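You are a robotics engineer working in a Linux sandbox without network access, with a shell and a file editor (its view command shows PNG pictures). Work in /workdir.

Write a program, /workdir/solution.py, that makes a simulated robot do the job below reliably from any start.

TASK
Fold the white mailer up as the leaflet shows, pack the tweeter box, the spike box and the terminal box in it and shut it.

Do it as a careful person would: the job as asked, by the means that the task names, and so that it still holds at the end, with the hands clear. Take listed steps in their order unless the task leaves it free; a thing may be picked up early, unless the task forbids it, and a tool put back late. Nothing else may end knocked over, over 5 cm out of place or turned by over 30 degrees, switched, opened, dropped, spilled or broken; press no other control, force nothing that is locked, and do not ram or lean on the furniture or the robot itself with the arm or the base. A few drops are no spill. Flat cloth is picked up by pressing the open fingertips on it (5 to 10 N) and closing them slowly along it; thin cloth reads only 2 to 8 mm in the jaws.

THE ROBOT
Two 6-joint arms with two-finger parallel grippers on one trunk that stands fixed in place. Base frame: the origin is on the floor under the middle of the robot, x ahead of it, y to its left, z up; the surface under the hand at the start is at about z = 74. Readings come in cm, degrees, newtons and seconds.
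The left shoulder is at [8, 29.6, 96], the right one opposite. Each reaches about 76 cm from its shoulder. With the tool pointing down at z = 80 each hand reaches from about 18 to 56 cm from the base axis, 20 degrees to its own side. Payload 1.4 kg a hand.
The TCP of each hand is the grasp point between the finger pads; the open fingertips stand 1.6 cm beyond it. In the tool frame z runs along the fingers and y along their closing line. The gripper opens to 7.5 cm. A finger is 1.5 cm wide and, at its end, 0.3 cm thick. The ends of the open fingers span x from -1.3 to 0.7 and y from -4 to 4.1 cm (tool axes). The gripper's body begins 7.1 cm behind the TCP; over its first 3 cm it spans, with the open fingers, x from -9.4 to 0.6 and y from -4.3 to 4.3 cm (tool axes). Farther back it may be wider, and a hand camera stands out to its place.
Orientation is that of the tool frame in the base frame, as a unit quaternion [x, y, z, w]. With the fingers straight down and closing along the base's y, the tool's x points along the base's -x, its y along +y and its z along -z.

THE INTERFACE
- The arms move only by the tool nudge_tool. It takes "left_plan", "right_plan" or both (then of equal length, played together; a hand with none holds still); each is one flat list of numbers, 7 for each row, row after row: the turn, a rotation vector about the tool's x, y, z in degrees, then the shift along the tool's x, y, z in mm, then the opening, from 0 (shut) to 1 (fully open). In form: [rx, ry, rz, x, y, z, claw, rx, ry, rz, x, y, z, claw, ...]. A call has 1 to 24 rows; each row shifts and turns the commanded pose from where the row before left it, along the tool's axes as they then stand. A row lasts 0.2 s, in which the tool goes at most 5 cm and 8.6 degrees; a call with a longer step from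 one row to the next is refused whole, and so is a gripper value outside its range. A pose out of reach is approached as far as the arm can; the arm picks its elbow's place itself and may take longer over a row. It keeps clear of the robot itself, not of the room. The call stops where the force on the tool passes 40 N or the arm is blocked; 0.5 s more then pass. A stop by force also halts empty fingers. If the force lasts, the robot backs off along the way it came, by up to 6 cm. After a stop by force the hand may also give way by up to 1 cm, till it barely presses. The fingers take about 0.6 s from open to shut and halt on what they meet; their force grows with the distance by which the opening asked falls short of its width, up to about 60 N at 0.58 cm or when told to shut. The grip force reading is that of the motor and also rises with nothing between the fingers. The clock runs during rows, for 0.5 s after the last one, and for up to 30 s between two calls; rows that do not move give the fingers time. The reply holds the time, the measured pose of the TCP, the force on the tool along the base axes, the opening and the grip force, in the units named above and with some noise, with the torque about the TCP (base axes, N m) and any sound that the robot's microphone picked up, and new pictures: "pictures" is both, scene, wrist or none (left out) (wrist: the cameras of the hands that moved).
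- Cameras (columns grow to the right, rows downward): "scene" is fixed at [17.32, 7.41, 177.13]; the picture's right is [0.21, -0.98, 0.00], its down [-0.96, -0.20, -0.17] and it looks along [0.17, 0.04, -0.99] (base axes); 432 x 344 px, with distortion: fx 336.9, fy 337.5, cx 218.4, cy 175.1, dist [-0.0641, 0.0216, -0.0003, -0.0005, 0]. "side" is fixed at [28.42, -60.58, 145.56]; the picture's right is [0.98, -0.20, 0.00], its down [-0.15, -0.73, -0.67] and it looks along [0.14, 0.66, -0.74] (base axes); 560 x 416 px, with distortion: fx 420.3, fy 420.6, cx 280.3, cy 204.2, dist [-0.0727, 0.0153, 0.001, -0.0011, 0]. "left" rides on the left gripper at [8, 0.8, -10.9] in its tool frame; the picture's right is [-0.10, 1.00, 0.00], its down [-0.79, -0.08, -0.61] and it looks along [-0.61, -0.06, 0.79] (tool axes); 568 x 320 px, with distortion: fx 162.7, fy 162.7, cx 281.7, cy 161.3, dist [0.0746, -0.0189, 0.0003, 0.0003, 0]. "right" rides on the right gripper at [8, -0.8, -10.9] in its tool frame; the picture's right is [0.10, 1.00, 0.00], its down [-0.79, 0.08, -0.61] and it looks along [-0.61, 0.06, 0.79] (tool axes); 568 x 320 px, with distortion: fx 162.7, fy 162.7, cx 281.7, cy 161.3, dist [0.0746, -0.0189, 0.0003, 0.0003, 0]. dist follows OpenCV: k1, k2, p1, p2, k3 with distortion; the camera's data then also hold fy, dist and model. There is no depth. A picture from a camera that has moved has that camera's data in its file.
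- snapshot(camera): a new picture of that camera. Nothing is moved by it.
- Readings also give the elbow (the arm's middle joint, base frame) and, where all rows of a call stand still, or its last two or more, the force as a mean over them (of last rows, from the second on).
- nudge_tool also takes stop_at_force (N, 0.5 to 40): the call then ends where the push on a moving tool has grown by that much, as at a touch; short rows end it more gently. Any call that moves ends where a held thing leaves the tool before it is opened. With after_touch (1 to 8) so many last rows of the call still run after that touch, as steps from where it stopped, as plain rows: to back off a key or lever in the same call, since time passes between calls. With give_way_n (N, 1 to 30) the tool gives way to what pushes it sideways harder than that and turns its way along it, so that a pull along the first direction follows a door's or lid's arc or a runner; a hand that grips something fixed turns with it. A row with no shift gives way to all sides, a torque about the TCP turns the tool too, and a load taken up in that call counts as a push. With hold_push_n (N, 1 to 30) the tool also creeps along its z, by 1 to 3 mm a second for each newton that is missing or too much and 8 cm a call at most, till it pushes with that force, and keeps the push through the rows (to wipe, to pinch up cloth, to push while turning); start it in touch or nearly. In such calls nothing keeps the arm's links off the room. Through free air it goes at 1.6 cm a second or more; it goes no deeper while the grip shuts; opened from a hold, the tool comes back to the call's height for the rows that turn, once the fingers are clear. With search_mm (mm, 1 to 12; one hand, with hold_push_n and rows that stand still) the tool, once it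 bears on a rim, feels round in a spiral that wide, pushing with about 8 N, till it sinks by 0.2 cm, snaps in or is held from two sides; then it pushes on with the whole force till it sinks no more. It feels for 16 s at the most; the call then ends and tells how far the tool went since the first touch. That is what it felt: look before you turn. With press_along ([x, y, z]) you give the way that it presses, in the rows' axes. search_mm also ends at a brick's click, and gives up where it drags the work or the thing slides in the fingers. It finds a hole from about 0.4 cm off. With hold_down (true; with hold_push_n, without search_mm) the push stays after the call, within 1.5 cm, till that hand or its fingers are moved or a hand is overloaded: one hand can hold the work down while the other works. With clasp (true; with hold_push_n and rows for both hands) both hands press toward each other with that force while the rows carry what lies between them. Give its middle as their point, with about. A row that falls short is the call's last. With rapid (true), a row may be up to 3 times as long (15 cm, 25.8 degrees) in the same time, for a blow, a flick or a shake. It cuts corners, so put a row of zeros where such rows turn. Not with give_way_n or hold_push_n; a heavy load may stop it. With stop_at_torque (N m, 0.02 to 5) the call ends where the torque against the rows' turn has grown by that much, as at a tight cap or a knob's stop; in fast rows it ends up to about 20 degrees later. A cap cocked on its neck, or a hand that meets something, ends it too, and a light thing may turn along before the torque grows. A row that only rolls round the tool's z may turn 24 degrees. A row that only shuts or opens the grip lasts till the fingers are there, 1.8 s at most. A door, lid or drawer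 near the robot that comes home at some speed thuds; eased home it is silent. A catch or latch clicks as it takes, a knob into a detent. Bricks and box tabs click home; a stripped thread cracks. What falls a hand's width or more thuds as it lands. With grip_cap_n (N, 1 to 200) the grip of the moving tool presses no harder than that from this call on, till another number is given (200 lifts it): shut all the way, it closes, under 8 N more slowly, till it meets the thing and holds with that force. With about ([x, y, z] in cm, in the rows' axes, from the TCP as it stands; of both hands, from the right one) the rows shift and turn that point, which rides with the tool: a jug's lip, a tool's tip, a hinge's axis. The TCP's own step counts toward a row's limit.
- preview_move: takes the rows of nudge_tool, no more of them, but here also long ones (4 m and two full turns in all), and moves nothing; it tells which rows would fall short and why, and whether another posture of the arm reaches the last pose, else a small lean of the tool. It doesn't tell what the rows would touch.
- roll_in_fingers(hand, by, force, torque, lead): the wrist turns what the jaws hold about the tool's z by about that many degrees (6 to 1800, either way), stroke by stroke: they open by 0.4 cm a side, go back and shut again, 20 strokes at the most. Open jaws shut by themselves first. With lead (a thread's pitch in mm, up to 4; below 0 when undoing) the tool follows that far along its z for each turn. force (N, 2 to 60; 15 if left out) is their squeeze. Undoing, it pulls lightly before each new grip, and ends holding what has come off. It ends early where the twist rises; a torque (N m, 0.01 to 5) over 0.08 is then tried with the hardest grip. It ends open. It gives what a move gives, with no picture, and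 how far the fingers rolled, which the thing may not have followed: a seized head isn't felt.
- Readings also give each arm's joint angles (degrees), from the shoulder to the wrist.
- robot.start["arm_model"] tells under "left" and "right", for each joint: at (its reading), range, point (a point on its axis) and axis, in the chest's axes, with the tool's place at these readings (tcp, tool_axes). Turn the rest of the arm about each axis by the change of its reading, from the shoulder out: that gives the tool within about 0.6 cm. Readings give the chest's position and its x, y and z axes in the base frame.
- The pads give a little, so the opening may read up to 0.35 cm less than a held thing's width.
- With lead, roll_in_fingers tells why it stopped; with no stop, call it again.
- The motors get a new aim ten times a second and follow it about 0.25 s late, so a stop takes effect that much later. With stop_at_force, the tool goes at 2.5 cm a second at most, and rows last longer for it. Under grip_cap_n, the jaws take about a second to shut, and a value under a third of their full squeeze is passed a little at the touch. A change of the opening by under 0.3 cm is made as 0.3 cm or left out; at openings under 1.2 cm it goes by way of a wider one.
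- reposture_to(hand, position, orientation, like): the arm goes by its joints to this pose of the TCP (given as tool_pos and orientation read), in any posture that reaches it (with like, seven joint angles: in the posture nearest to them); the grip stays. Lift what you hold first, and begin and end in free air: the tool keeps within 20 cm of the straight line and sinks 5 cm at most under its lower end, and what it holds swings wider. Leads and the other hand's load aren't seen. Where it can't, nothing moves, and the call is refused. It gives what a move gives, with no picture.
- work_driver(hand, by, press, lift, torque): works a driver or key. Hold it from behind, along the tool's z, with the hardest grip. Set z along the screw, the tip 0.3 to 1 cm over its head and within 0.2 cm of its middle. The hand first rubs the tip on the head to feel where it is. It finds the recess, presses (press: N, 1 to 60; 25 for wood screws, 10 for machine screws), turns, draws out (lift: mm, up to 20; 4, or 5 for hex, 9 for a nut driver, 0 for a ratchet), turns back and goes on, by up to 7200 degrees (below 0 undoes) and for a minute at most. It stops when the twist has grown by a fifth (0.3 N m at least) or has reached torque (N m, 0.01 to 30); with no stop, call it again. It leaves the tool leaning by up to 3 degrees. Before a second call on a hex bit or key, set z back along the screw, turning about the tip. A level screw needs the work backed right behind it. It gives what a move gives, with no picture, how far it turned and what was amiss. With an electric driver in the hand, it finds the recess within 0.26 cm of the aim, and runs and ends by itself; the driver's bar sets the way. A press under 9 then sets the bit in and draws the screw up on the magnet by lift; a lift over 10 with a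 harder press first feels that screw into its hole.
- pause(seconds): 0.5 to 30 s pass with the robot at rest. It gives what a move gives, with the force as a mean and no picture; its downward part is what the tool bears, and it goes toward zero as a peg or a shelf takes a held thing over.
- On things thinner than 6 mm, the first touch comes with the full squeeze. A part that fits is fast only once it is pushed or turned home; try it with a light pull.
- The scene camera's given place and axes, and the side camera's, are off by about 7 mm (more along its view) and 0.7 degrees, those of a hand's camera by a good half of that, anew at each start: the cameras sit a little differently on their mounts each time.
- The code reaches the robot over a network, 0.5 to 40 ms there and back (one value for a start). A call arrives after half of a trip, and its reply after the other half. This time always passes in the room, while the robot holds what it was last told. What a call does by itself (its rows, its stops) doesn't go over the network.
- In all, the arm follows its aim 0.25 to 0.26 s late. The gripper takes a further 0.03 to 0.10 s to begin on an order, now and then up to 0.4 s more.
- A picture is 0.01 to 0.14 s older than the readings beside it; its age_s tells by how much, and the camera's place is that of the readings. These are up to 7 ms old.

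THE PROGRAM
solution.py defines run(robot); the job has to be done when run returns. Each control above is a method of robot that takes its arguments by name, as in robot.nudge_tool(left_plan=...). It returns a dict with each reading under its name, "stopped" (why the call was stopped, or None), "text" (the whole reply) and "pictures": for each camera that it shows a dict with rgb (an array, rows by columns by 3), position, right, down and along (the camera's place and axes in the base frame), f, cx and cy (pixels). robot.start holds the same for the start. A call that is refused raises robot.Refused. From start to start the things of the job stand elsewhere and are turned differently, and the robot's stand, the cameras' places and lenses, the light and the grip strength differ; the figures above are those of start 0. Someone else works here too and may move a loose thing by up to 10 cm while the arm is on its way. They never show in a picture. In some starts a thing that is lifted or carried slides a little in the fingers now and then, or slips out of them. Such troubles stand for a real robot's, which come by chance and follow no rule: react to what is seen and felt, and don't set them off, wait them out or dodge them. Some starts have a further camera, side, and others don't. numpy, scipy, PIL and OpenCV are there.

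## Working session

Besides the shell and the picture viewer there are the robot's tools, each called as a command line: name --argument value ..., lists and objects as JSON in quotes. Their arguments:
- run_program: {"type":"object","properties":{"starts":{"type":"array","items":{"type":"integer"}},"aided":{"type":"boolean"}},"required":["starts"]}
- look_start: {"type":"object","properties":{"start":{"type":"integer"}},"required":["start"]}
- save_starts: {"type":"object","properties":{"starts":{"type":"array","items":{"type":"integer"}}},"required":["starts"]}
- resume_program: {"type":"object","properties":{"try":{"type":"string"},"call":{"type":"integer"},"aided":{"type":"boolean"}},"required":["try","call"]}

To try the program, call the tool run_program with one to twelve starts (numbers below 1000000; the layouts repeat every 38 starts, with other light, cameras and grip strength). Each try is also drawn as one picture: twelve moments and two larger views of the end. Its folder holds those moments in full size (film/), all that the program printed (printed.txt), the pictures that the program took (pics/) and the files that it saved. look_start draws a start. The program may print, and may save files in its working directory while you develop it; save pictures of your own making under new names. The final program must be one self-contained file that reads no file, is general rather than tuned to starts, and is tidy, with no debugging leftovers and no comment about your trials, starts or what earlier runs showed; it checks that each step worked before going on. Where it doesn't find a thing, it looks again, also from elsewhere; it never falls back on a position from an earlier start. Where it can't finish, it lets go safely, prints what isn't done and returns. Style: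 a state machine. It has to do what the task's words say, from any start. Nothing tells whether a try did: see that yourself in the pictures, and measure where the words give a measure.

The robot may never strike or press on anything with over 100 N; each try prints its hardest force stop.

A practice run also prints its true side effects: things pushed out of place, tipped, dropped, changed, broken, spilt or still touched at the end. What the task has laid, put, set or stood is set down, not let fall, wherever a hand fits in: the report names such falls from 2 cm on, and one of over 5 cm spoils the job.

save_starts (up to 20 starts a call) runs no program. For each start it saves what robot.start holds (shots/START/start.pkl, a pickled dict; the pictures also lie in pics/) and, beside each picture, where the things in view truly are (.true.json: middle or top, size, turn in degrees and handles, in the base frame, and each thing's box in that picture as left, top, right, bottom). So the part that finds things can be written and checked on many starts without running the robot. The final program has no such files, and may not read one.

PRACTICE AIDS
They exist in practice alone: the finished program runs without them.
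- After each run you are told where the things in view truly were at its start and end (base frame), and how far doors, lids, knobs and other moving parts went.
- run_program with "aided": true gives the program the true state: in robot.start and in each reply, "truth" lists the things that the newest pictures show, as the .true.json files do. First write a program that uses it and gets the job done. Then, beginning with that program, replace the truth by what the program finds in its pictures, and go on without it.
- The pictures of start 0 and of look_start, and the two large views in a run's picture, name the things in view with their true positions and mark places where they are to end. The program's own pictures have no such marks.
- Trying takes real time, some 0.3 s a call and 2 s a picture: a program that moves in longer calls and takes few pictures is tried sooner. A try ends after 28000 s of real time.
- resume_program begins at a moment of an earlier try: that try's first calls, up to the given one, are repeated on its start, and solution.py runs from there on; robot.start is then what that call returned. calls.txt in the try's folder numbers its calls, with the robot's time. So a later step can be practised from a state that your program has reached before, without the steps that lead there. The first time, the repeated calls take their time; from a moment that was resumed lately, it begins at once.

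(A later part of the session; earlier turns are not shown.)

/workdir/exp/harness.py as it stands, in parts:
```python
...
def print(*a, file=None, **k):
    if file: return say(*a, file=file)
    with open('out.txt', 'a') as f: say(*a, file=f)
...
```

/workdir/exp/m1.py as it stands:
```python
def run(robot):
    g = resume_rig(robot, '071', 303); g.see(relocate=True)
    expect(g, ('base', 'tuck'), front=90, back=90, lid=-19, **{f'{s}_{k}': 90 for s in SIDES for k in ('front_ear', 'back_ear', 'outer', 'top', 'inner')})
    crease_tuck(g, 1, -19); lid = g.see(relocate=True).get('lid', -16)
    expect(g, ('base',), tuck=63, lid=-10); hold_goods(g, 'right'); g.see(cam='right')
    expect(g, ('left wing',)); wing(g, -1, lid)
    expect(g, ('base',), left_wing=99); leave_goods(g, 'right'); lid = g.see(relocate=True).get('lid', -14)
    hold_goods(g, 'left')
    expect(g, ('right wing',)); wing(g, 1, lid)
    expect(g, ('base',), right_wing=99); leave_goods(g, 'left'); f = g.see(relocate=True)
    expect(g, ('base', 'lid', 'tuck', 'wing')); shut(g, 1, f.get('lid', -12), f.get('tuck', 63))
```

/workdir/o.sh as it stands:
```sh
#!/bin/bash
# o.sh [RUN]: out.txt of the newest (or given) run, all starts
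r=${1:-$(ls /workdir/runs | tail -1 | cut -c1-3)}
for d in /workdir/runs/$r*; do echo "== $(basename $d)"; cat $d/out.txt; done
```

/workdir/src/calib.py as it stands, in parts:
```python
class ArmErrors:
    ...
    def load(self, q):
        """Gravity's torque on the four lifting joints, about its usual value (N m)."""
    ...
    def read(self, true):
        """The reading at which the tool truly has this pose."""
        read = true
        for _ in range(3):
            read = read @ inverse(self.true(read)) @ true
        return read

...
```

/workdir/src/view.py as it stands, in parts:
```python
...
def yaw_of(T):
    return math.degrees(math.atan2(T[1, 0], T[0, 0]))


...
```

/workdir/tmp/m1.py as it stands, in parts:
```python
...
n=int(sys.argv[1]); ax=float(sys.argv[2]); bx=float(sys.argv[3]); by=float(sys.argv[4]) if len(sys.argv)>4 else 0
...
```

```bash
cd /workdir; cat src/outline.py src/goods.py src/calib.py; cat off.py; ./o.sh 079
```

```text
def edge_samples(step=0.6):
    """Points along the panels' edges, the way out of the panel at each, and the panel's number."""
    points, outs, owners = [], [], []
    for number, outline in enumerate(OUTLINES.values()):
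        for a, b in zip(outline, np.roll(outline, -1, 0)):
            n = int(np.linalg.norm(b - a) / step)
            for p in np.linspace(a, b, n + 1)[1:-1]:
                notch, tab = p[1] < -13 and abs(p[0]) < 1.4, abs(p[0]) > 25.2 and 1.8 < abs(p[1]) < 4.5
                if not notch and not tab:
                    points.append(p)
                    outs.append(np.cross(unit(b - a), Z))
                    owners.append(number)
    return np.array(points), np.array(outs), np.array(owners)


EDGES, EDGE_OUTS, EDGE_OWNERS = edge_samples()


def placed(pose, folds):
    return np.array([pose @ F for F in panel_frames(folds).values()])


def carried(frames, owners, points):
    return np.einsum("nij,nj->ni", frames[owners, :3, :3], points) + frames[owners, :3, 3]


def card_on_sight(frames, eye, points, owners=None):
    """Along the line from the eye through each point: how far before it (cm) lies the first panel, other than its own."""
    first = np.full(len(points), -np.inf)
    for number, (F, outline) in enumerate(zip(frames, OUTLINES.values())):
        e, p = apply(inverse(F), eye), apply(inverse(F), points)
        ray = p - e
        t = (math.copysign(CARD / 2, e[2]) + CARD / 2 - e[2]) / np.where(np.abs(ray[:, 2]) < 1e-9, 1e-9, ray[:, 2])
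        hit = (t > 0) & (depth_inside(outline, e + t[:, None] * ray) > -0.1) & (owners != number)
        first = np.where(hit, np.maximum(first, (1 - t) * np.linalg.norm(ray, axis=1)), first)
    return first


def silhouette(view, frames):
    """The edges of the card that this view sees against other things: their panels, points on these, and ways out."""
    eye = view.pose[:3, 3]
    centres = carried(frames, EDGE_OWNERS, EDGES)
    sight = (eye - centres) / np.linalg.norm(eye - centres, axis=1)[:, None]
    facing = (sight * frames[EDGE_OWNERS, :3, 2]).sum(1)
    local = EDGES + np.outer(np.sign(facing), Z) * CARD / 2
    points = carried(frames, EDGE_OWNERS, local)
    out = carried(frames, EDGE_OWNERS, local + EDGE_OUTS) - points
    along = np.cross(out, frames[EDGE_OWNERS, :3, 2])
    across = np.cross(along, sight)
    across *= (np.sign((across * out).sum(1)) / (np.linalg.norm(across, axis=1) + 1e-9))[:, None]
    free = np.isinf(card_on_sight(frames, eye, points + 0.6 * across, EDGE_OWNERS))
    backed = np.isfinite(card_on_sight(frames, eye, points - 0.5 * across))
    keep = free & backed & view.sees(points)
    return EDGE_OWNERS[keep], local[keep], along[keep], across[keep]


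def find_edges(view, points, along, across, reach):
    """Seeks the step from card to wood up to `reach` pixels from each point; gives where, across which line, and which."""
    pixels = view.project(points)
    tangent = view.project(points + 0.1 * along) - pixels
    normals = np.c_[tangent[:, 1], -tangent[:, 0]] / (np.linalg.norm(tangent, axis=1)[:, None] + 1e-9)
    normals *= np.sign((normals * (view.project(points + 0.1 * across) - pixels)).sum(1))[:, None]
    steps = np.arange(-reach - 3, reach + 3.1, 0.5)
    rgb = view.sample(pixels[:, None] + normals[:, None] * steps[:, None])
    red, blue = view.tint(rgb)[0], rgb[..., 2]
    fits = (red[:, 12:] - red[:, :-12] > 0.11) & (red[:, :-12] < -0.13) & (rgb[:, 12:, 0] > 0.45 * rgb[:, :-12, 0])
    strength = (blue[:, 4:-8] - blue[:, 8:-4]) * fits
    best = strength.argmax(1)[:, None]
    peak = np.take_along_axis(strength, best, 1)
    weight = np.clip(strength - 0.5 * peak, 0, None) * (np.abs(np.arange(strength.shape[1]) - best) <= 3)
    offset = (weight * steps[6:-6]).sum(1) / (weight.sum(1) + 1e-9)
    return pixels + normals * offset[:, None], normals, peak[:, 0] > 10


def fit_to_edges(views, model, spread, reaches):
    """Finds the numbers x for which model(x), the panels' frames and the views' poses, matches the pictures.

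    Gives x, the information about it, and the share of the expected outline that was found in its place."""
    x, spread = np.zeros(len(spread)), np.asarray(spread, float)
    for reach in reaches:
        frames, poses = model(x)
        matches, expected = [], 0
        for view, pose in zip(views, poses):
            view.pose = pose
            owners, local, along, across = silhouette(view, frames)
            expected += len(owners)
            if len(owners):
                targets, normals, found = find_edges(view, carried(frames, owners, local), along, across, reach)
                matches.append((owners[found], local[found], targets[found], normals[found]))
            else:
                matches.append((owners, local, np.zeros((0, 2)), np.zeros((0, 2))))
        scale = max(0.5, reach / 8)

        def misfit(x):
            frames, poses = model(x)
            return np.concatenate([((view.project(carried(frames, owners, local), pose) - targets) * normals).sum(1) / scale
                                   for view, pose, (owners, local, targets, normals) in zip(views, poses, matches)] + [x / spread / 3])

        result = least_squares(misfit, x, loss="cauchy", x_scale=spread, max_nfev=12)
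        x = result.x
    for view, pose in zip(views, model(x)[1]):
        view.pose = pose
    return x, result.jac.T @ result.jac, (np.abs(result.fun[:-len(x)]) * scale < 1.2).sum() / max(expected, 1)


def blank_template(yaw, size=41):
    """The flat blank from above, in cells of 1 cm: above 0 on the card and below 0 in a band round it."""
    cells = np.arange(-size, size + 1.0)
    points = grid(cells, cells, 0) @ turn(Z, yaw)
    inside = (np.max([depth_inside(outline, points) for outline in OUTLINES.values()], 0) > -0.2).astype(np.uint8)
    band = cv2.dilate(inside, np.ones((9, 9), np.uint8)) - inside
    return (inside - 1.5 * band).astype(np.float32)


def search_blank(views, xs, ys, yaws):
    """The pose, among the given whole centimetres and turns, at which the flat blank best matches the views."""
    points = grid(np.arange(xs[0] - 41, xs[1] + 42), np.arange(ys[0] - 41, ys[1] + 42), TABLE + CARD)
    wood, card, _ = np.sum([view.materials(points) for view in views], 0)
    evidence = np.clip(card - wood, -1, 1)
    scores = np.array([cv2.matchTemplate(evidence, blank_template(yaw), cv2.TM_CCORR) for yaw in yaws])
    k, i, j = np.unravel_index(scores.argmax(), scores.shape)
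    return level(xs[0] + i, ys[0] + j, yaws[k])


def fit_camera(view, blank, reaches, spread=(0.05, 2.0)):
    """Sets a view's pose from the outline of the flat blank; gives the information about it and the share found."""
    start, frames = view.pose, placed(blank, {})
    return fit_to_edges([view], lambda x: (frames, [start @ twist(x)]), np.repeat(spread, 3), reaches)[1:]


def fit_mailer(views, pose, folds, free, reaches):
    """Refines the mailer's place on the table and the folds named in `free` (with how far each may be off)."""
    poses = [view.pose for view in views]

    def state(x):
        return pose @ frame(turn(Z, x[2]), [x[0], x[1], 0]), {**folds, **{name: folds.get(name, 0) + a for name, a in zip(free, x[3:])}}

    x, _, share = fit_to_edges(views, lambda x: (placed(*state(x)), poses), [1.5, 1.5, 4.0, *free.values()], reaches)
    return (*state(x), share)


GOODS = {"spike box": (7.5, 4.0, 1.6), "terminal box": (7.0, 4.5, 1.6), "tweeter box": (5.6, 5.6, 1.8)}


def footprint(name, margin=0.0):
    a, b = np.array(GOODS[name][:2]) / 2 + margin
    return np.array([(-a, -b, 0), (a, -b, 0), (a, b, 0), (-a, b, 0)])


def box_colour(view, rgb, name):
    """How far colours are those of a box: red for the spikes, green for the terminals, blue for the tweeter."""
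    red, green = view.tint(rgb + 8)
    amount = {"spike box": np.minimum(red - 0.05, -1.5 * green - 0.1), "terminal box": np.minimum(green - 0.12, -red),
              "tweeter box": np.minimum(-red - 0.48, -red - 0.3 - green)}[name]
    return np.clip(amount / 0.3, 0, 1) * (rgb.max(-1) > 25)


def box_match(view, ink, name, poses, height, offsets):
    """For poses (x, y, yaw), how well a box's outline parts its colour from what lies round it."""
    corners, tall = footprint(name), GOODS[name][2]
    rim = np.linspace(corners, np.roll(corners, -1, 0), 8)[1:-1].reshape(-1, 3) @ [1, 1j, 0]
    outs = np.tile([-1j, 1, 1j, -1], 6)
    spin = np.exp(1j * np.radians(poses[:, 2:]))
    rim, outs = rim * spin + poses[:, :1] + 1j * poses[:, 1:2], outs * spin
    facing = ((complex(*view.pose[:2, 3]) - rim) * outs.conj()).real > 0
    z = np.where(facing, height, height + tall)

    def ink_at(offset):
        p = rim + offset * outs
        return view.sample(view.project(np.stack([p.real, p.imag, z], -1)), ink)

    return np.mean([(ink_at(-offset) - ink_at(offset)).mean(1) for offset in offsets], 0)


def in_sight(view, frames, points):
    """Which points a view shows from above, past the robot and the mailer."""
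    seen = view.sees(points) & view.looks_down_on(points)
    seen[seen] = card_on_sight(frames, view.pose[:3, 3], points[seen]) < 0
    return seen


def find_box(views, frames, name, points, allowed=True):
    """Seeks a box over a grid of places on the level where it would lie; gives its pose, or None."""
    height, tall = points[0, 0, 2], GOODS[name][2]
    raised = points + Z * tall / 2
    seen = np.array([in_sight(view, frames, raised) for view in views])
    colour = np.array([box_colour(view, view.sample(view.project(raised)), name) for view in views])
    votes = cv2.GaussianBlur((colour * seen).sum(0) / np.maximum(seen.sum(0), 1) * allowed, (0, 0), 2.5 / (points[1, 0, 0] - points[0, 0, 0]))
    if votes.max() < 0.015:
        return None
    centre = raised.reshape(-1, 3)[votes.argmax()]
    around = centre + grid([-3, 0, 3], [-3, 0, 3], 0)
    worth = [in_sight(view, frames, around).mean() ** 2 * view.focal[0] / np.linalg.norm(view.pose[:3, 3] - centre) for view in views]
    chosen = [(views[k], worth[k]) for k in np.argsort(worth)[::-1][:4] if worth[k] > 0.3 * max(worth)]
    if not chosen:
        return None
    inks = [(0.5 * box_colour(view, view.rgb, name) + 0.5 * view.unlike_wood(view.rgb)).astype(np.float32) for view, _ in chosen]
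    best, score = np.array([*centre[:2], 0.0]), 0.0
    for shift, swing, counts, offsets in ((3, 85, (13, 18), (0.3, 0.7)), (0.6, 9, (9, 9), (0.15, 0.3)), (0.15, 2, (5, 7), (0.15, 0.3))):
        steps = np.linspace(-shift, shift, counts[0])
        poses = best + np.stack(np.meshgrid(steps, steps, np.linspace(-swing, swing, counts[1])), -1).reshape(-1, 3)
        scores = sum(w * box_match(view, ink, name, poses, height, offsets) for (view, w), ink in zip(chosen, inks))
        best, score = poses[scores.argmax()], scores.max() / sum(w for _, w in chosen)
    return shifted(level(*best), z=height - TABLE) if score > 0.2 else None


class ArmErrors:
    """Where the tool truly is for given motor readings: joint offsets, mount, sag and play, learnt from pictures."""
    MASSES = (1.47, 0.98, 0.47, 0.37, 0.7)
    OFFSET, SHIFT, TILT, SAG, PLAY = slice(0, 6), slice(6, 9), slice(9, 11), slice(11, 15), slice(15, 17)
    CAMERA = slice(17, 23)
    MEAN = np.array([0.0] * 10 + [-0.9] + [0.055, 0.06, 0.37, 0.42] + [0.1, 0.11] + [0.0] * 6)
    SPREAD = np.array([2.0] * 6 + [1.2] * 3 + [0.4] * 2 + [0.03, 0.05, 0.12, 0.25] + [0.06] * 2 + [0.3] * 6)

    def __init__(self, kin):
        self.kin = kin
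        self.x = self.MEAN.copy()
        self.views = []

    def load(self, q):
        """Gravity's torque on the four lifting joints, about its usual value (N m)."""
        kin, L = self.kin, self.kin.links(q)
        p = kin.points
        centres = np.array([apply(L[1], (p[1] + p[2]) / 2), apply(L[2], (p[2] + p[3]) / 2), apply(L[3], p[4]),
                            apply(L[4], p[5]), apply(L[5] @ kin.tool, [-4.4, 0, -9])])
        out = np.zeros(4)
        for j in range(1, 5):
            lever = np.array(self.MASSES[j - 1:]) @ (centres[j - 1:] - apply(L[j], p[j]))
            axis = L[j][:3, :3] @ kin.axes[j]
            out[j - 1] = 0.0981 * (lever[0] * axis[1] - lever[1] * axis[0])
        return out - [9.0, 4.8, 0.0, 0.0]

    def predict(self, x, q, load):
        q = q + x[self.OFFSET]
        q[1:5] += x[self.SAG] * load
        q[3:5] += x[self.PLAY] * np.tanh(load[2:] / 0.1)
        mount = twist(np.r_[np.radians(x[self.TILT]), 0, x[self.SHIFT]], self.kin.points[0])
        return mount @ self.kin.forward(q)

    def true(self, read):
        """The true tool pose for a pose as read."""
        q = self.kin.solve(read)[0]
        return self.predict(self.x, q, self.load(q)) @ inverse(self.kin.forward(q)) @ read

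    def read(self, true):
        """The reading at which the tool truly has this pose."""
        read = true
        for _ in range(3):
            read = read @ inverse(self.true(read)) @ true
        return read

    def mounted(self, x, camera_in_tool):
        c = x[self.CAMERA]
        return camera_in_tool @ twist(np.r_[np.radians(c[:3]), c[3:]])

    def camera(self, read, camera_as_read):
        return self.true(read) @ self.mounted(self.x, inverse(read) @ camera_as_read)

    def add_view(self, read, camera_as_read, camera_on_blank, information):
        q = self.kin.solve(read)[0]
        doubt = 2 * np.linalg.inv(information) + np.diag([0.002] * 3 + [0.05] * 3) ** 2
        self.views.append((q, self.load(q), inverse(self.kin.forward(q)) @ read, inverse(read) @ camera_as_read,
                           camera_on_blank, np.linalg.inv(np.linalg.cholesky(doubt))))

    def misfit(self, x, blank):
        out = [(x - self.MEAN) / self.SPREAD]
        for q, load, rest, camera_in_tool, seen, weight in self.views:
            D = inverse(blank @ seen) @ self.predict(x, q, load) @ rest @ self.mounted(x, camera_in_tool)
            out.append(weight @ np.r_[cv2.Rodrigues(D[:3, :3])[0].ravel(), D[:3, 3]])
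        return np.concatenate(out)


def fit_arms(arms, blank):
    """Fits the errors of the arms together with the place of the blank that they saw; gives that place and the misfit."""
    def place(x):
        return blank @ frame(turn(Z, x[-1]), [x[-3], x[-2], 0])

    def misfit(x):
        parts = [errors.misfit(own, place(x)) for errors, own in zip(arms, np.split(x[:-3], len(arms)))]
        return np.concatenate(parts + [x[-3:] / [1.5, 1.5, 0.6]])

    result = least_squares(misfit, np.concatenate([errors.x for errors in arms] + [np.zeros(3)]),
                           loss="soft_l1", f_scale=2.0, max_nfev=8, ftol=1e-3)
    for errors, own in zip(arms, np.split(result.x[:-3], len(arms))):
        errors.x = own
    return place(result.x), np.sqrt(np.mean(result.fun ** 2))
"""offline helpers"""
import sys,time,pickle,glob,os; sys.path[:0]=['/workdir']
import tl
for f in 'kin calib mailer view outline track rig eyes table goods fold lid plan pack job'.split():
    if os.path.exists(f'/workdir/src/{f}.py'): exec(compile(open(f'/workdir/src/{f}.py').read(),f'src/{f}.py','exec'))
np.set_printoptions(precision=2,suppress=True,linewidth=170)
def unpack(d):
    v=View.__new__(View); v.__dict__.update(d); v.rgb=v.rgb.astype(np.float32)+4; v.wood=np.array([.37,.03]); return v
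def setup(st):
    class R: start=tl.start(st)
    g=Rig(R); return g,Eyes(g)
def survey(st,run='078'):
    g,e=setup(st); V=[e.place(unpack(d)) for d in pickle.load(open(f'/workdir/runs/{run}_start{st}/views.pkl','rb'))]
    F=[v for v in V if v.camera not in HANDS]; H=[v for v in V if v.camera in HANDS]
    c=f'/workdir/tmp/cal_{run}_{st}.pkl'
    if os.path.exists(c):
        x,e.fixed,B=pickle.load(open(c,'rb'))
        for h in HANDS: g.arms[h].errors.x=x[h]
        for v in V: e.place(v)
    else:
        B=search_blank(F,(15,65),(-30,35),np.arange(0,360,4)); B=fit_mailer(F[:1],B,{},{},(8,4,3))[0]
        B=e.calibrate(H,F,B); pickle.dump(({h:g.arms[h].errors.x for h in HANDS},e.fixed,B),open(c,'wb'))
    x,y,a=tl.flatpose(tl.truth(st)); M=level(x,y,np.degrees(a))
    return g,e,F,H,B,B@inverse(M)
class Unp(pickle.Unpickler):
    def persistent_load(s,i): return None if i=='robot' else globals().get(i) or globals()[i.replace('Dev','')]
def ck(run,n): return Unp(open(glob.glob(f'/workdir/runs/{run}/ck_{n}.pkl')[0],'rb')).load()
def look(run,n=None):
    d=pickle.load(open(run if n is None else f'/workdir/runs/{run}/look_{n:03d}.pkl','rb'))
    d['views']=[unpack_png(v) for v in d['views']]; return d
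def unpack_png(d):
    v=View.__new__(View); v.__dict__.update(d); v.rgb=cv2.imdecode(v.rgb,1).astype(np.float32)+4; return v
== 079_start0
== 079_start21
== 079_start30
== 079_start33cat: /workdir/runs/079_start0/out.txt: No such file or directory
cat: /workdir/runs/079_start21/out.txt: No such file or directory
cat: /workdir/runs/079_start30/out.txt: No such file or directory
cat: /workdir/runs/079_start33/out.txt: No such file or directory
```

View /workdir/start0/pics/000_side.png

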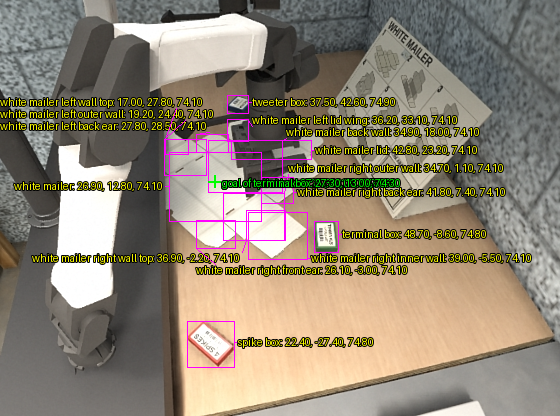

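```bash
cd /workdir; for s in 0 21 30 33; do echo == $s; cut -c1-170 runs/079_start$s/printed.txt | head -70; done | head -150; ls runs/079_start30; cat tl.py; python3 - <<'E'
import pickle
L=pickle.load(open('/workdir/tmp/lay.pkl','rb')); print(type(L)); k=list(L)[0] if isinstance(L,dict) else 0; print(L[k])
E
```

```text
== 0
#0 t=0 survey  
   table 12.5 -38.5 68.5 n -1 (36.0 -3.0 0) (26.3 12.9 -56) ['scene', 'side']
#58 t=64 park spike box right (54.0 -33.0 176)
  >>64 right hand out of reach, approached as far as the arm can: row 1 (row 1: the arm would meet the robot's body; short by 0.4 cm and 0.0 degrees)
  >>65 right hand out of reach, approached as far as the arm can: row 1 (row 1: the arm would meet the robot's body; short by 2.1 cm and 0.0 degrees)
  >>66 right hand out of reach, approached as far as the arm can: row 1 (row 1: the arm would meet the robot's body; short by 2.3 cm and 0.0 degrees)
park: the spike box is not in the fingers
  >>69 right hand out of reach, approached as far as the arm can: row 10 (row 10: joint 4 at its end (1 is at the shoulder); short by 1.4 cm and 0.0 degrees)
#75 t=88 park spike box right (54.0 -33.0 176)
  >>81 right hand out of reach, approached as far as the arm can: row 2 (row 2: the arm would meet the robot's body; short by 0.8 cm and 0.0 degrees)
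  >>82 right hand out of reach, approached as far as the arm can: row 1 (row 1: the arm would meet the robot's body; short by 2.2 cm and 0.0 degrees)
  >>83 right hand out of reach, approached as far as the arm can: row 1 (row 1: the arm would meet the robot's body; short by 2.2 cm and 0.0 degrees)
park: the spike box is not in the fingers
  >>86 right hand out of reach, approached as far as the arm can: row 10 (row 10: joint 4 at its end (1 is at the shoulder); short by 1.5 cm and 0.0 degrees)
#92 t=112 park spike box right (54.0 -33.0 176)
  >>98 right hand out of reach, approached as far as the arm can: row 1 (row 1: the arm would meet the robot's body; short by 0.5 cm and 0.0 degrees)
  >>99 right hand out of reach, approached as far as the arm can: row 1 (row 1: the arm would meet the robot's body; short by 2.3 cm and 0.0 degrees)
  >>100 right hand out of reach, approached as far as the arm can: row 1 (row 1: the arm would meet the robot's body; short by 2.3 cm and 0.0 degrees)
park: the spike box is not in the fingers
  >>103 right hand out of reach, approached as far as the arm can: row 9 (row 9: joint 4 at its end (1 is at the shoulder); short by 1.1 cm and 0.0 degrees)
#109 t=134 park spike box right (54.0 -33.0 176)
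  >>115 right hand out of reach, approached as far as the arm can: row 2 (row 2: the arm would meet the robot's body; short by 1.1 cm and 0.0 degrees)
  >>116 right hand out of reach, approached as far as the arm can: row 1 (row 1: the arm would meet the robot's body; short by 2.3 cm and 0.0 degrees)
  >>117 right hand out of reach, approached as far as the arm can: row 1 (row 1: the arm would meet the robot's body; short by 2.2 cm and 0.0 degrees)
park: the spike box is not in the fingers
  >>120 right hand out of reach, approached as far as the arm can: row 10 (row 10: joint 4 at its end (1 is at the shoulder); short by 1.3 cm and 0.0 degrees)
#126 t=158 park spike box right (54.0 -33.0 176)
  >>132 right hand out of reach, approached as far as the arm can: row 2 (row 2: the arm would meet the robot's body; short by 0.8 cm and 0.0 degrees)
  >>133 right hand out of reach, approached as far as the arm can: row 1 (row 1: the arm would meet the robot's body; short by 2.1 cm and 0.0 degrees)
  >>134 right hand out of reach, approached as far as the arm can: row 1 (row 1: the arm would meet the robot's body; short by 2.1 cm and 0.0 degrees)
park: the spike box is not in the fingers
  >>137 right hand out of reach, approached as far as the arm can: row 9 (row 9: joint 4 at its end (1 is at the shoulder); short by 0.4 cm and 0.0 degrees)
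#143 t=180 park spike box right (54.0 -33.0 176)
  >>149 right hand out of reach, approached as far as the arm can: row 2 (row 2: the arm would meet the robot's body; short by 0.9 cm and 0.0 degrees)
  >>150 right hand out of reach, approached as far as the arm can: row 1 (row 1: the arm would meet the robot's body; short by 2.1 cm and 0.0 degrees)
  >>151 right hand out of reach, approached as far as the arm can: row 1 (row 1: the arm would meet the robot's body; short by 2.0 cm and 0.0 degrees)
park: the spike box is not in the fingers
  >>154 right hand out of reach, approached as far as the arm can: row 10 (row 10: joint 4 at its end (1 is at the shoulder); short by 2.1 cm and 0.0 degrees)
#160 t=203 park terminal box right (59.0 -32.0 -2)
#182 t=227 park tweeter box left (39.0 52.0 34)
#203 t=248 turn_blank  
      moved (-3.6 -1.9 -12)
#214 t=263 turn_blank  
      moved (-11.5 11.5 -39)
#226 t=280 turn_blank  
      moved (-9.1 8.5 -31)
#238 t=296 turn_blank  
      moved (-7.5 5.9 -23)
#250 t=312 turn_blank  
      moved (-6.2 5.5 -22)
#262 t=328 turn_blank  
      moved (-5.3 5.2 -21)
GIVE UP turn blank failed again and again
t=343 real 355
== 21
#0 t=0 survey  
   table 16.5 -33.5 73.5 n 1 (38.0 3.0 180) (27.5 14.3 -121) ['scene', 'side']
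#58 t=66 park spike box left (46.0 46.0 -158)
  >>65 left hand out of reach, approached as far as the arm can: row 4 (row 4: the arm would meet the robot's body; short by 1.0 cm and 0.0 degrees)
  >>66 left hand out of reach, approached as far as the arm can: row 1 (row 1: the arm would meet the robot's body; short by 2.7 cm and 0.0 degrees)
  >>67 left hand out of reach, approached as far as the arm can: row 1 (row 1: the arm would meet the robot's body; short by 2.8 cm and 0.0 degrees)
park: the spike box is not in the fingers
  >>70 left hand out of reach, approached as far as the arm can: row 3 (row 3: joint 4 at its end (1 is at the shoulder); short by 2.1 cm and 1.0 degrees)
  >>71 left hand out of reach, approached as far as the arm can: row 2 (row 2: joint 4 at its end (1 is at the shoulder); short by 1.9 cm and 5.0 degrees)
#76 t=89 park spike box left (46.0 46.0 -158)
  >>77 left hand out of reach, approached as far as the arm can: row 3 (row 3: joint 4, 6 at its end (1 is at the shoulder); short by 0.6 cm and 8.0 degrees)
  >>82 left hand out of reach, approached as far as the arm can: row 1 (row 1: joint 4, 6 at its end (1 is at the shoulder); short by 0.6 cm and 2.0 degrees)
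  >>84 left hand out of reach, approached as far as the arm can: row 1 (row 1: the arm would meet the robot's body; short by 0.8 cm and 0.0 degrees)
    sp now (50.1 45.0 13)
#99 t=119 park terminal box right (61.0 -28.0 2)
#120 t=140 turn_blank  
      moved (5.6 -5.2 19)
#132 t=158 turn_blank  
      moved (2.9 -3.5 23)
#144 t=175 turn_blank  
      moved (2.3 -2.8 13)
#156 t=191 turn_blank  
      moved (1.7 -2.3 9)
#168 t=205 turn_blank  
      moved (1.1 -1.8 6)
#180 t=219 turn_blank  
      moved (0.7 -1.6 5)
#192 t=233 raise_front  
#209 t=262 raise_front  
#226 t=290 raise_front  
     front=16
#243 t=319 raise_back  
     lid=9
#260 t=344 stand_back  
  >>266 the right forearm leant on something, up to 10 N
     lid=-19 RbE=-36
#281 t=388 raise_back  
#298 t=414 raise_back  
#315 t=440 raise_back  
#332 t=465 raise_back  
#349 t=491 raise_back  
GIVE UP raise back failed again and again
t=516 real 546
== 30
#0 t=0 survey  
   table 27.5 -49.5 58.5 n -1 (40.0 -3.0 0) (41.2 -1.5 -80) ['scene', 'side']
#58 t=63 draw spike box 
  >>59 right hand out of reach, approached as far as the arm can: row 9 (row 9: the arm can't take that pose from this posture; short by 0.8 cm and 2.0 degre
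#70 t=82 draw spike box 
  >>71 right hand out of reach, approached as far as the arm can: row 11 (row 11: the arm is stretched; short by 2.7 cm and 7.0 degrees)
#82 t=100 draw spike box 
  >>83 right hand out of reach, approached as far as the arm can: row 9 (row 9: the arm can't take that pose from this posture; short by 1.2 cm and 2.0 degre
#94 t=121 draw spike box 
  >>95 right hand out of reach, approached as far as the arm can: row 9 (row 9: the arm can't take that pose from this posture; short by 1.1 cm and 3.0 degre
#106 t=142 draw spike box 
  >>107 right hand out of reach, approached as far as the arm can: row 8 (row 8: the arm can't take that pose from this posture; short by 2.4 cm and 6.0 degre
#118 t=166 draw spike box 
  >>119 stopped in row 12 (right hand): the force on the tool passed its limit at 43 N (the readings are from after the stop); the commanded pose is now the m
draw: an arm met something on its way
#126 t=176 park tweeter box left (55.0 35.0 6)
  >>127 left hand out of reach, approached as far as the arm can: row 8 (row 8: the arm can't take that pose from this posture; short by 2.7 cm and 7.0 degree
  >>133 left hand out of reach, approached as far as the arm can: row 3 (row 3: the arm can't take that pose from this posture; short by 0.6 cm and 0.0 degree
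  >>134 stopped in row 1 (left hand): the force on the tool passed its limit at 40 N (the readings are from after the stop); the commanded pose is now the mea
#148 t=200 turn_blank  
      moved (-0.0 -0.6 -11)
#160 t=216 turn_blank  
      moved (-0.9 -0.2 -14)
#171 t=232 turn_blank  
      moved (-0.4 -0.2 -3)
#182 t=246 raise_front  
     front=9
#199 t=273 raise_front  
     front=33
#216 t=301 raise_back  
     lid=9
#233 t=329 stand_back  
     back=86 lid=-18 LbE=-36 RbE=-36
#254 t=373 stand_front  
     front=69 back=80 moved (0.2 4.9 -7)
#271 t=403 park tweeter box left (48.0 48.0 23)
park: the tweeter box is not where it was
     back=72 LbE=-24 moved (3.4 10.5 -3)
#281 t=413 stand_front  
     front=53 LbE=-17 RbE=-17 moved (1.9 -1.7 4)
    tw MISSEEN None true (55.3 34.8 1)
#298 t=445 stand_front  
     front=87 LfE=-10 RfE=-10 moved (-0.1 1.4 -2)
    tw MISSEEN None true (55.3 34.8 1)
#315 t=475 slide  
      moved (-0.9 -0.3 1)
    tw now (55.2 34.8 -2)
#328 t=492 turn_ears right 
     RfE=6 moved (-0.4 0.8 5)
#352 t=541 slide  
calls.txt
ck_0.pkl
ck_106.pkl
ck_118.pkl
ck_126.pkl
ck_148.pkl
ck_160.pkl
ck_171.pkl
ck_182.pkl
ck_199.pkl
ck_216.pkl
ck_233.pkl
ck_254.pkl
ck_271.pkl
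ck_281.pkl
ck_298.pkl
ck_315.pkl
ck_328.pkl
ck_352.pkl
ck_365.pkl
ck_389.pkl
ck_407.pkl
ck_425.pkl
ck_443.pkl
ck_58.pkl
ck_70.pkl
ck_82.pkl
ck_94.pkl
film
film.png
log.txt
look_058.pkl
look_070.pkl
look_082.pkl
look_094.pkl
look_106.pkl
look_118.pkl
look_126.pkl
look_148.pkl
look_160.pkl
look_171.pkl
look_182.pkl
look_199.pkl
look_216.pkl
look_233.pkl
look_254.pkl
look_271.pkl
look_281.pkl
look_298.pkl
look_315.pkl
look_328.pkl
look_352.pkl
look_365.pkl
look_389.pkl
look_407.pkl
look_425.pkl
look_443.pkl
look_461.pkl
pics
printed.txt
solution.py
import json,os,pickle,numpy as np,cv2
def truth(i):
    T={}
    for c in ['scene','side','left','right']:
        p=f'/workdir/shots/{i}/pics/000_{c}.true.json'
        if os.path.exists(p):
            for t in json.load(open(p))['things']: T[t['name']]=t
    return T
def start(i): return pickle.load(open(f'/workdir/shots/{i}/start.pkl','rb'))
from scipy.spatial.transform import Rotation as Rot
LOC={'front wall':(0,-5.9),'back wall':(0,5.9),'lid':(0,13.22),'tuck flap':(0,24.66)}
CEN={'front wall':(0,-9.52),'back wall':(0,9.57),'lid':(0,18.96),'tuck flap':(0,27.99)}
for s,n in((-1,'left'),(1,'right')):
    LOC.update({n+' front ear':(s*9.99,-9.63),n+' back ear':(s*9.99,9.63),n+' outer wall':(s*10.33,0),n+' wall top':(s*17.63,0),n+' inner wall':(s*18.31,0),n+' lid wing':(s*9.22,18.78)})
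    CEN.update({n+' front ear':(s*12.64,-9.42),n+' back ear':(s*12.64,9.42),n+' outer wall':(s*14.0,0),n+' wall top':(s*17.985,0),n+' inner wall':(s*21.91,0),n+' lid wing':(s*11.94,18.93)})
def flatpose(T):
    A=[(0,0)];B=[T['white mailer']['centre'][:2]]
    for n in LOC:
        t=T.get('white mailer '+n)
        if t: A+=[LOC[n],CEN[n]];B+=[t['pivot'][:2],t['centre'][:2]]
    A=np.array(A);B=np.array(B);a=A-A.mean(0);b=B-B.mean(0)
    th=np.arctan2((a[:,0]*b[:,1]-a[:,1]*b[:,0]).sum(),(a*b).sum())
    R=np.array([[np.cos(th),-np.sin(th)],[np.sin(th),np.cos(th)]])
    return np.r_[B.mean(0)-R@A.mean(0),th]
def proj(p,P):
    R=np.array([p['right'],p['down'],p['along']]); X=(P-np.array(p['position']))@R.T
    x=X[...,0]/X[...,2]; y=X[...,1]/X[...,2]; k1,k2,p1,p2,k3=p['dist']; r2=x*x+y*y; f=1+k1*r2+k2*r2*r2+k3*r2**3
    return np.stack([p['f']*(x*f+2*p1*x*y+p2*(r2+2*x*x))+p['cx'],p['fy']*(y*f+p1*(r2+2*y*y)+2*p2*x*y)+p['cy']],-1)
<class 'dict'>
(array([[ 0.55126308,  0.83433148,  0.        , 26.9480562 ],
       [-0.83433148,  0.55126308,  0.        , 12.75764787],
       [ 0.        ,  0.        ,  1.        , 74.        ],
       [ 0.        ,  0.        ,  0.        ,  1.        ]]), {'spike box': array([[ -0.62932039,  -0.77714596,   0.        ,  22.4       ],
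       [  0.77714596,  -0.62932039,   0.        , -27.4       ],
       [  0.        ,   0.        ,   1.        ,  74.        ],
       [  0.        ,   0.        ,   0.        ,   1.        ]]), 'terminal box': array([[-0.190809  ,  0.98162718,  0.        , 48.7       ],
       [-0.98162718, -0.190809  ,  0.        , -8.6       ],
       [ 0.        ,  0.        ,  1.        , 74.        ],
       [ 0.        ,  0.        ,  0.        ,  1.        ]]), 'tweeter box': array([[-0.62932039,  0.77714596,  0.        , 37.5       ],
       [-0.77714596, -0.62932039,  0.        , 42.6       ],
       [ 0.        ,  0.        ,  1.        , 74.        ],
       [ 0.        ,  0.        ,  0.        ,  1.        ]])}, {'known': array([[False, False, False, ..., False, False, False],
       [False, False, False, ..., False, False, False],
       [False, False, False, ..., False, False, False],
       ...,
       [False, False, False, ...,  True,  True,  True],
       [False, False, False, ...,  True,  True,  True],
       [False, False, False, ...,  True,  True,  True]], shape=(96, 161)), 'bare': array([[False, False, False, ..., False, False, False],
       [False, False, False, ..., False, False, False],
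       [False, False, False, ..., False, False, False],
       ...,
       [False, False, False, ..., False, False, False],
       [False, False, False, ..., False, False, False],
       [False, False, False, ..., False, False, False]], shape=(96, 161)), 'front': np.float64(15.5), 'right': np.float64(-39.5), 'left': np.float64(68.5), 'inside': array([[-35.5, -34.5, -33.5, ..., -15.5, -15.5, -16.5],
       [-35.5, -34.5, -33.5, ..., -14.5, -15.5, -16.5],
       [-35.5, -34.5, -33.5, ..., -14.5, -15.5, -16.5],
       ...,
       [-35.5, -34.5, -33.5, ..., -14.5, -15.5, -16.5],
       [-35.5, -34.5, -33.5, ..., -14.5, -15.5, -16.5],
       [-35.5, -34.5, -33.5, ..., -14.5, -15.5, -16.5]], shape=(96, 161)), 'standing': array([[False, False, False, ...,  True,  True,  True],
       [False, False, False, ...,  True,  True,  True],
       [False, False, False, ...,  True,  True,  True],
       ...,
       [False, False, False, ...,  True,  True,  True],
       [False, False, False, ...,  True,  True,  True],
       [False, False, False, ...,  True,  True,  True]], shape=(96, 161)), 'room': array([[ 66.5,  65.5,  64.5, ..., -13.5, -14.5, -15.5],
       [ 66.5,  65.5,  64.5, ..., -13.5, -14.5, -15.5],
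       [ 66.5,  65.5,  64.5, ..., -13.5, -14.5, -15.5],
       ...,
       [ 37.5,  36.5,  35.5, ..., -13.5, -14.5, -15.5],
       [ 37.5,  36.5,  35.5, ..., -13.5, -14.5, -15.5],
       [ 37.5,  36.5,  35.5, ..., -13.5, -14.5, -15.5]],
      shape=(96, 161), dtype=float32)})
```

```bash
cd /workdir; cat > tmp/laytab.py <<'E'
exec(open('/workdir/off.py').read())
L=pickle.load(open('/workdir/tmp/lay.pkl','rb'))
for k,(M,B,t) in L.items():
    print('%2d f%.0f r%.0f M(%.0f %.0f %.0f)'%(k,t['front'],t['right'],M[0,3],M[1,3],yaw_of(M)),' '.join('%s(%.0f %.0f %.0f)'%(n[:2],T[0,3],T[1,3],yaw_of(T)) for n,T in B.items()))
E
python3 tmp/laytab.py; cat mock2.py; cat tmp/m1.py
```

```text
 0 f16 r-40 M(27 13 -57) sp(22 -27 129) te(49 -9 -101) tw(38 43 -129)
 1 f28 r-50 M(36 -2 -86) sp(58 -23 -118) te(33 -36 98) tw(47 43 3)
 2 f32 r-54 M(30 -2 -64) sp(49 -33 45) te(29 -31 -102) tw(20 25 29)
 3 f22 r-34 M(39 15 -106) sp(37 -21 128) te(55 -14 136) tw(28 42 126)
 4 f20 r-34 M(30 17 -65) sp(35 -18 -5) te(23 -18 125) tw(23 47 83)
 5 f22 r-40 M(39 8 -120) sp(28 -18 -36) te(48 -29 -24) tw(53 38 130)
 6 f22 r-44 M(48 3 -144) sp(27 -28 19) te(49 -36 -52) tw(55 42 -30)
 7 f14 r-44 M(31 6 -103) sp(30 -35 53) te(44 -20 127) tw(30 35 -170)
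 8 f14 r-40 M(31 13 -109) sp(30 -28 5) te(40 -11 -29) tw(47 32 55)
 9 f16 r-40 M(36 3 -39) sp(21 -17 -139) te(36 -22 -149) tw(31 29 -1)
10 f18 r-40 M(31 12 -53) sp(46 -29 -173) te(30 -16 153) tw(31 41 -165)
11 f12 r-38 M(28 11 -55) sp(31 -30 115) te(53 -21 -131) tw(40 40 118)
12 f28 r-54 M(44 -9 -97) sp(54 -44 16) te(41 -47 -104) tw(40 30 -109)
13 f18 r-50 M(37 -13 -25) sp(39 -39 129) te(53 -38 -115) tw(26 20 8)
14 f46 r-44 M(42 2 -70) sp(46 -31 64) te(65 -27 140) tw(34 32 -23)
15 f16 r-34 M(33 17 -148) sp(30 -25 -4) te(23 -13 -76) tw(22 40 135)
16 f40 r-50 M(39 -10 19) sp(24 -36 51) te(36 -34 71) tw(28 28 -34)
17 f18 r-40 M(33 2 -78) sp(46 -16 -76) te(49 -29 -127) tw(45 38 63)
18 f18 r-50 M(26 -10 -88) sp(47 -28 13) te(41 -36 15) tw(38 36 179)
19 f22 r-54 M(38 -13 -70) sp(37 -37 -83) te(39 -48 -96) tw(30 23 128)
20 f28 r-44 M(43 3 -96) sp(55 -19 -92) te(65 -34 180) tw(39 44 -133)
21 f16 r-34 M(27 14 -122) sp(24 -19 -10) te(52 -22 -167) tw(34 54 -172)
22 f18 r-44 M(33 -0 -83) sp(30 -32 34) te(48 -27 146) tw(29 45 -101)
23 f30 r-40 M(51 17 42) sp(51 -19 72) te(63 -6 -98) tw(42 53 56)
24 f16 r-40 M(29 11 -94) sp(40 -29 -136) te(53 -22 88) tw(24 39 -47)
25 f18 r-50 M(29 -4 -102) sp(30 -37 110) te(57 -39 147) tw(32 35 160)
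26 f24 r-2 M(27 10 -94) sp(33 -31 -93) te(36 -17 94) tw(25 43 -5)
27 f18 r-44 M(30 6 -99) sp(31 -33 -104) te(40 -21 5) tw(42 37 -43)
28 f22 r-50 M(35 2 -90) sp(59 -24 80) te(42 -30 43) tw(50 35 11)
29 f18 r-40 M(36 11 -60) sp(42 -21 -147) te(29 -29 -124) tw(51 41 -130)
30 f28 r-50 M(41 -1 -81) sp(72 -34 -118) te(61 -31 -124) tw(61 22 -71)
31 f18 r-44 M(28 4 -106) sp(45 -23 -129) te(60 -20 -107) tw(29 37 -47)
32 f18 r-50 M(39 1 -132) sp(38 -29 -127) te(24 -42 110) tw(50 32 -29)
33 f36 r-40 M(40 7 -111) sp(36 -23 -70) te(45 -22 -100) tw(28 41 -69)
34 f32 r-54 M(45 -4 -113) sp(57 -36 -53) te(46 -34 25) tw(42 24 70)
35 f16 r-50 M(30 2 -98) sp(21 -27 122) te(33 -39 -33) tw(36 40 35)
36 f18 r-50 M(33 1 -125) sp(24 -31 -56) te(59 -39 -37) tw(40 32 -81)
37 f22 r-44 M(35 8 -59) sp(43 -30 -66) te(58 -12 -157) tw(50 45 -126)
"""kinematic stand-in + checks; exec after off.py"""
for f in ''.split():
    if os.path.exists(f'/workdir/src/{f}.py'): exec(compile(open(f'/workdir/src/{f}.py').read(),f'src/{f}.py','exec'))
class Mock:
    class Refused(Exception): pass
    def __init__(s, st):
        s.start=tl.start(st); s.r={k:v for k,v in s.start.items() if k not in('arm_model',)}; s.r['text']=''; s.r['stopped']=None
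        s.T={h:frame(Rot.from_quat(s.r[h+'_orientation']).as_matrix(),s.r[h+'_tool_pos']) for h in HANDS}; s.calls=0; s.log=[]; s.width=0
    def nudge_tool(s, left_plan=None, right_plan=None, **o):
        s.calls+=1
        for h,p in zip(HANDS,(left_plan,right_plan)):
            if p is None: continue
            p=np.reshape(p,(-1,7)); assert len(p)<=24; n=len(p)
            for row in p:
                assert np.linalg.norm(row[:3])<=8.6 and np.linalg.norm(row[3:6])<=50 and 0<=row[6]<=1, row
                s.T[h]=s.T[h]@frame(Rot.from_rotvec(np.radians(row[:3])).as_matrix(),row[3:6]/10); s.r[h+'_opening']=max(s.width,7.5*row[6])
            s.r[h+'_tool_pos']=list(s.T[h][:3,3]); s.r[h+'_orientation']=list(Rot.from_matrix(s.T[h][:3,:3]).as_quat())
        s.r['time_s']+=.5+.2*n
        return dict(s.r)
    def snapshot(s,camera): return dict(s.r)
    def pause(s,seconds): s.r['time_s']+=seconds; return dict(s.r)
def hand_points(w, hand):
    P, tag = [], []
    for d in np.arange(0, 7.2, .7):
        for x in np.linspace(np.interp(d, [0, 5.3, 7.1], [-.8, -6, -8.3]), .5, 2 + int(d)):
            for t in (0, .5, 1):
                for sg in (-1, 1): P.append((x, sg * (w / 2 + t * min(.3 + .6 * d, 2.6)), TIP - d)); tag.append('tip' if d < 1.5 else 'finger')
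    def box(name, *r):
        for p in np.stack(np.meshgrid(*[np.linspace(a, b, int((b - a) / 1.1) + 2) for a, b in r]), -1).reshape(-1, 3): P.append(p); tag.append(name)
    cy = .8 if hand == 'left' else -.8
    box('plate', (-9.4, .6), (-4.5, 4.5), (-8.5, -6.5)); box('body', (-7.4, -1.4), (-3, 3), (-15, -9)); box('cam', (6.3, 10.3), (cy - 2.1, cy + 2.1), (-13.5, -9.8)); box('stalk', (-1, 6), (cy - .5, cy + .5), (-12.3, -11.3))
    return np.array(P, float), np.array(tag)
class CheckRig(Rig):
    folds={}; skip=(); tag=''; low=None; soft=False; quiet=False; worst=None
    def pushing(s,h,T,*a,**k): return Rig.pushing(s,h,T,*a,**k) if s.soft else T
    def say(s,*a):
        if not s.quiet: print('  !!',s.tag,*a)
    def play(s,plans,**o):
        n=max(len(p) for p in plans.values()); W=inverse(s.work)
        P={h:[plans[h][min(k,len(plans[h])-1)][0] if h in plans else s.arms[h].aim for k in range(n)] for h in HANDS}
        m=min(s.arms_gap(W@a,W@b) for a,b in zip(P['left'],P['right']))
        if m<.5: s.say('arms gap %.1f'%m)
        for h,p in plans.items():
            m=min((s.arms[h].margin(T),k) for k,(T,_) in enumerate(p))
            if m[0]<0: s.say('margin',h,'%.1f row %d'%m,s.arms[h].kin.solve(p[m[1]][0])[0])
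            m=min(s.arms[h].body_clearance(T) for T in P[h])
            if m<.5: s.say('body %.1f'%m,h)
        F=panel_frames(s.folds); bad={}
        for h,plan in plans.items():
            for k,(A,claw) in enumerate(plan):
                T=W@s.arms[h].errors.true(A); P,tag=hand_points(claw*JAWS,h); c,r=s.arms[h].kin.spheres(s.work@T); c=apply(W,c[13:]); r=r[13:]
                P=np.vstack([apply(T,P),c]); tag=np.r_[tag,['arm']*len(c)]; rad=np.r_[np.zeros(len(P)-len(c)),r]
                if s.low is not None: s.low.append(P[(P[:,2]-rad<2.6)&(rad==0)])
                m=tag!='tip'; P,tag,rad=P[m],tag[m],rad[m]
                for n in list(F)+['table']:
                    if any(w in n for w in s.skip): continue
                    if n=='table': d=P[:,2]-rad
                    else: p=apply(inverse(F[n]),P); d=np.hypot(np.maximum(0,-depth_inside(OUTLINES[n],p)),p[:,2]-CARD/2)-rad-CARD/2
                    i=d.argmin()
                    if d[i]<(.6 if n not in('base','table') else .3) and d[i]<bad.get((h,n),(9,))[0]: bad[h,n]=(d[i],tag[i],k)
        if bad: s.say('near call',s.robot.calls+1,'; '.join('%s %s-%s %.1f r%d'%(h[0],v[1],n,v[0],v[2]) for (h,n),v in bad.items()))
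        return Rig.play(s,plans,**o)
    def expect(s,tag,skip=(),**f): s.tag=tag; s.skip=skip; s.folds={**s.folds,**{k.replace('_',' '):v for k,v in f.items()}}
exec(open('/workdir/off.py').read()); exec(open('/workdir/mock2.py').read())
n=int(sys.argv[1]); ax=float(sys.argv[2]); bx=float(sys.argv[3]); by=float(sys.argv[4]) if len(sys.argv)>4 else 0
g=CheckRig(Mock(28)); g.work=level(ax,3*n,90+90*n); Z_={}
def zone(k): g.low=Z_.setdefault(k,[])
rest(g,*HANDS); zone('A')
g.expect('pry_front',('front',)); pry_front(g,n)
g.expect('pry_back',('tuck','lid','wing'),front=20); pry_back(g,n)
g.expect('fold_back',('tuck','lid','wing','back')); fold_back(g,n,0,False)
g.expect('fold_front',('front',),back=85,lid=-19); fold_front(g,n,0)
g.expect('swing',('front',),front=88); g.low=None; g.skip=tuple(PANELS); slide_by_front_wall(g,n,88,level(bx,by,-90))
zone('ears')
for s in (1,-1):
    sd=HAND_AT[s]
    g.expect('hold %d'%s); hold_for_side(g,s)
    for e,nm in((-1,'front'),(1,'back')):
        g.expect('ear %d %d'%(s,e),(f'{sd} {nm} ear',)); fold_ear(g,s,e); g.expect('ear done',**{f'{sd}_{nm}_ear':86})
    rest(g,sd); leave_the_tray(g,s)
zone('sides')
for s in (1,-1):
    sd=HAND_AT[s]; g.expect('hold %d'%s); hold_for_side(g,s)
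    g.expect('pry side',(f'{sd} inner',)); pry_side(g,s); g.expect('roll',(f'{sd} inner',f'{sd} top',f'{sd} outer')); roll_side(g,s,0)
    g.expect('lock',(f'{sd} inner',f'{sd} top',f'{sd} outer'),**{f'{sd}_{k}':90 for k in('outer','top','inner')}); lock_side(g,s,0); g.expect('rest'); rest(g,sd); leave_the_tray(g,s)
zone('lid')
g.expect('tuck',('tuck',)); crease_tuck(g,1,-19); g.expect('wing',('left wing','base'),tuck=58); fold_wing(g,-1,-19)
g.expect('wing',('right wing','base'),left_wing=95,lid=-15); fold_wing(g,1,-15); g.expect('shut',('lid','tuck','wing'),right_wing=95); shut_lid(g,1,-12,57)
print(g.robot.calls,g.robot.r['time_s'])
pickle.dump({k:np.vstack(v) for k,v in Z_.items()},open(f'/workdir/tmp/low{n}.pkl','wb'))
```

```bash
cd /workdir; cat > tmp/b1.py <<'E'
exec(open('/workdir/off.py').read())
D=pickle.load(open('/workdir/runs/083_start0/prev.pkl','rb'))
print(len(D)); c=Counter(re.sub(r'[-\d.]+','#',t)[:200] for h,T,t in D)
for k,v in c.most_common(12): print(v,k)
E
python3 tmp/b1.py; tail -25 runs/083_start0/solution.py
```

```text
520
354 every row is in reach
39 left hand would fall short: row # (row #: the arm would meet the robot's body; short by # cm and # degrees; no clear posture reaches the last pose from here; it does with the tool turned by [#, #, #] 
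31 right hand would fall short: row # (row #: the arm would meet the robot's body; short by # cm and # degrees; no clear posture reaches the last pose from here; it does with the tool turned by [#, #, #]
21 left hand would fall short: row # (row #: the arm would meet the robot's body; short by # cm and # degrees; no clear posture reaches the last pose from here)
12 right hand would fall short: row # (row #: the arm would meet the robot's body; short by # cm and # degrees; no clear posture reaches the last pose from here)
7 left hand would fall short: row # (row #: the arm can't take that pose from this posture; short by # cm and # degrees; another posture of the arm reaches the last pose)
7 left hand would fall short: row #, # (row #: the arm can't take that pose from this posture; short by # cm and # degrees; no clear posture reaches the last pose from here; it does with the tool turned
7 right hand would fall short: row # (row #: joint # at its end (# is at the shoulder); short by # cm and # degrees; another posture of the arm reaches the last pose)
6 right hand would fall short: row #, # (row #: joint # at its end (# is at the shoulder); short by # cm and # degrees; another posture of the arm reaches the last pose)
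4 left hand would fall short: row #, # (row #: joint # at its end (# is at the shoulder); short by # cm and # degrees; another posture of the arm reaches the last pose)
4 left hand would fall short: row #, # (row #: joint # at its end (# is at the shoulder); short by # cm and # degrees; no clear posture reaches the last pose from here; it does with the tool turned by [
4 right hand would fall short: row #, # (row #: the arm would meet the other arm; short by # cm and # degrees; no clear posture reaches the last pose from here; it does with the tool turned by [#, #, #]
    t0 = time.time()
    if RESUME:
        with open(glob.glob('/workdir/runs/%s/ck_%d.pkl' % RESUME)[0], 'rb') as f: u = Unpickler(f); u.robot = robot; job = u.load()
        job.tries = Counter(); PREPARE(job)
    else: job = DevJob(robot)
    try: MAIN(job); print('DONE'); say('DONE')
    except GiveUp as e: print('GIVE UP', e); say('GIVE UP', e)
    print('t=%.0f real %.0f' % (job.rig.t, time.time() - t0))
TRUE_MAILER = True; RESUME = None; STOP_AT = (); LAST_CALL = 1200; PREPARE = lambda job: None; MAIN = lambda job: job.run()
def run(robot):
    g=Rig(robot); rest(g,*HANDS); rng=np.random.default_rng(1); out=[]
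    for h in HANDS:
      A=g.arms[h]; k=0
      while k<260:
        a=turn(Z,rng.uniform(0,360))@X; lean=rng.uniform(-35,40)
        T=tip_at([rng.uniform(14,32),rng.uniform(-50,50),74.5+rng.choice([0,0,4,10])],aimed(leaning(a,lean),-a))
        if A.margin(T)<3 or not -2<A.body_clearance(T)<4.5 or (T[1,3]*SIDES[h]<-15): continue
        k+=1; rows=[]; P=A.reading
        V=shifted(T,x=7)
        for Q in (V,T):
            D=inverse(P)@Q; rows+=[float(v) for v in (*np.degrees(rotvec(D[:3,:3])),*(10*D[:3,3]),1.0)]; P=Q
        try: t=robot.preview_move(**{h+'_plan':rows})['text']
        except robot.Refused as e: t='refused '+str(e)
        out.append((h,T,t))
    pickle.dump(out,open('prev.pkl','wb')); say(out[0][2][:300]); say(out[1][2][:300])
```

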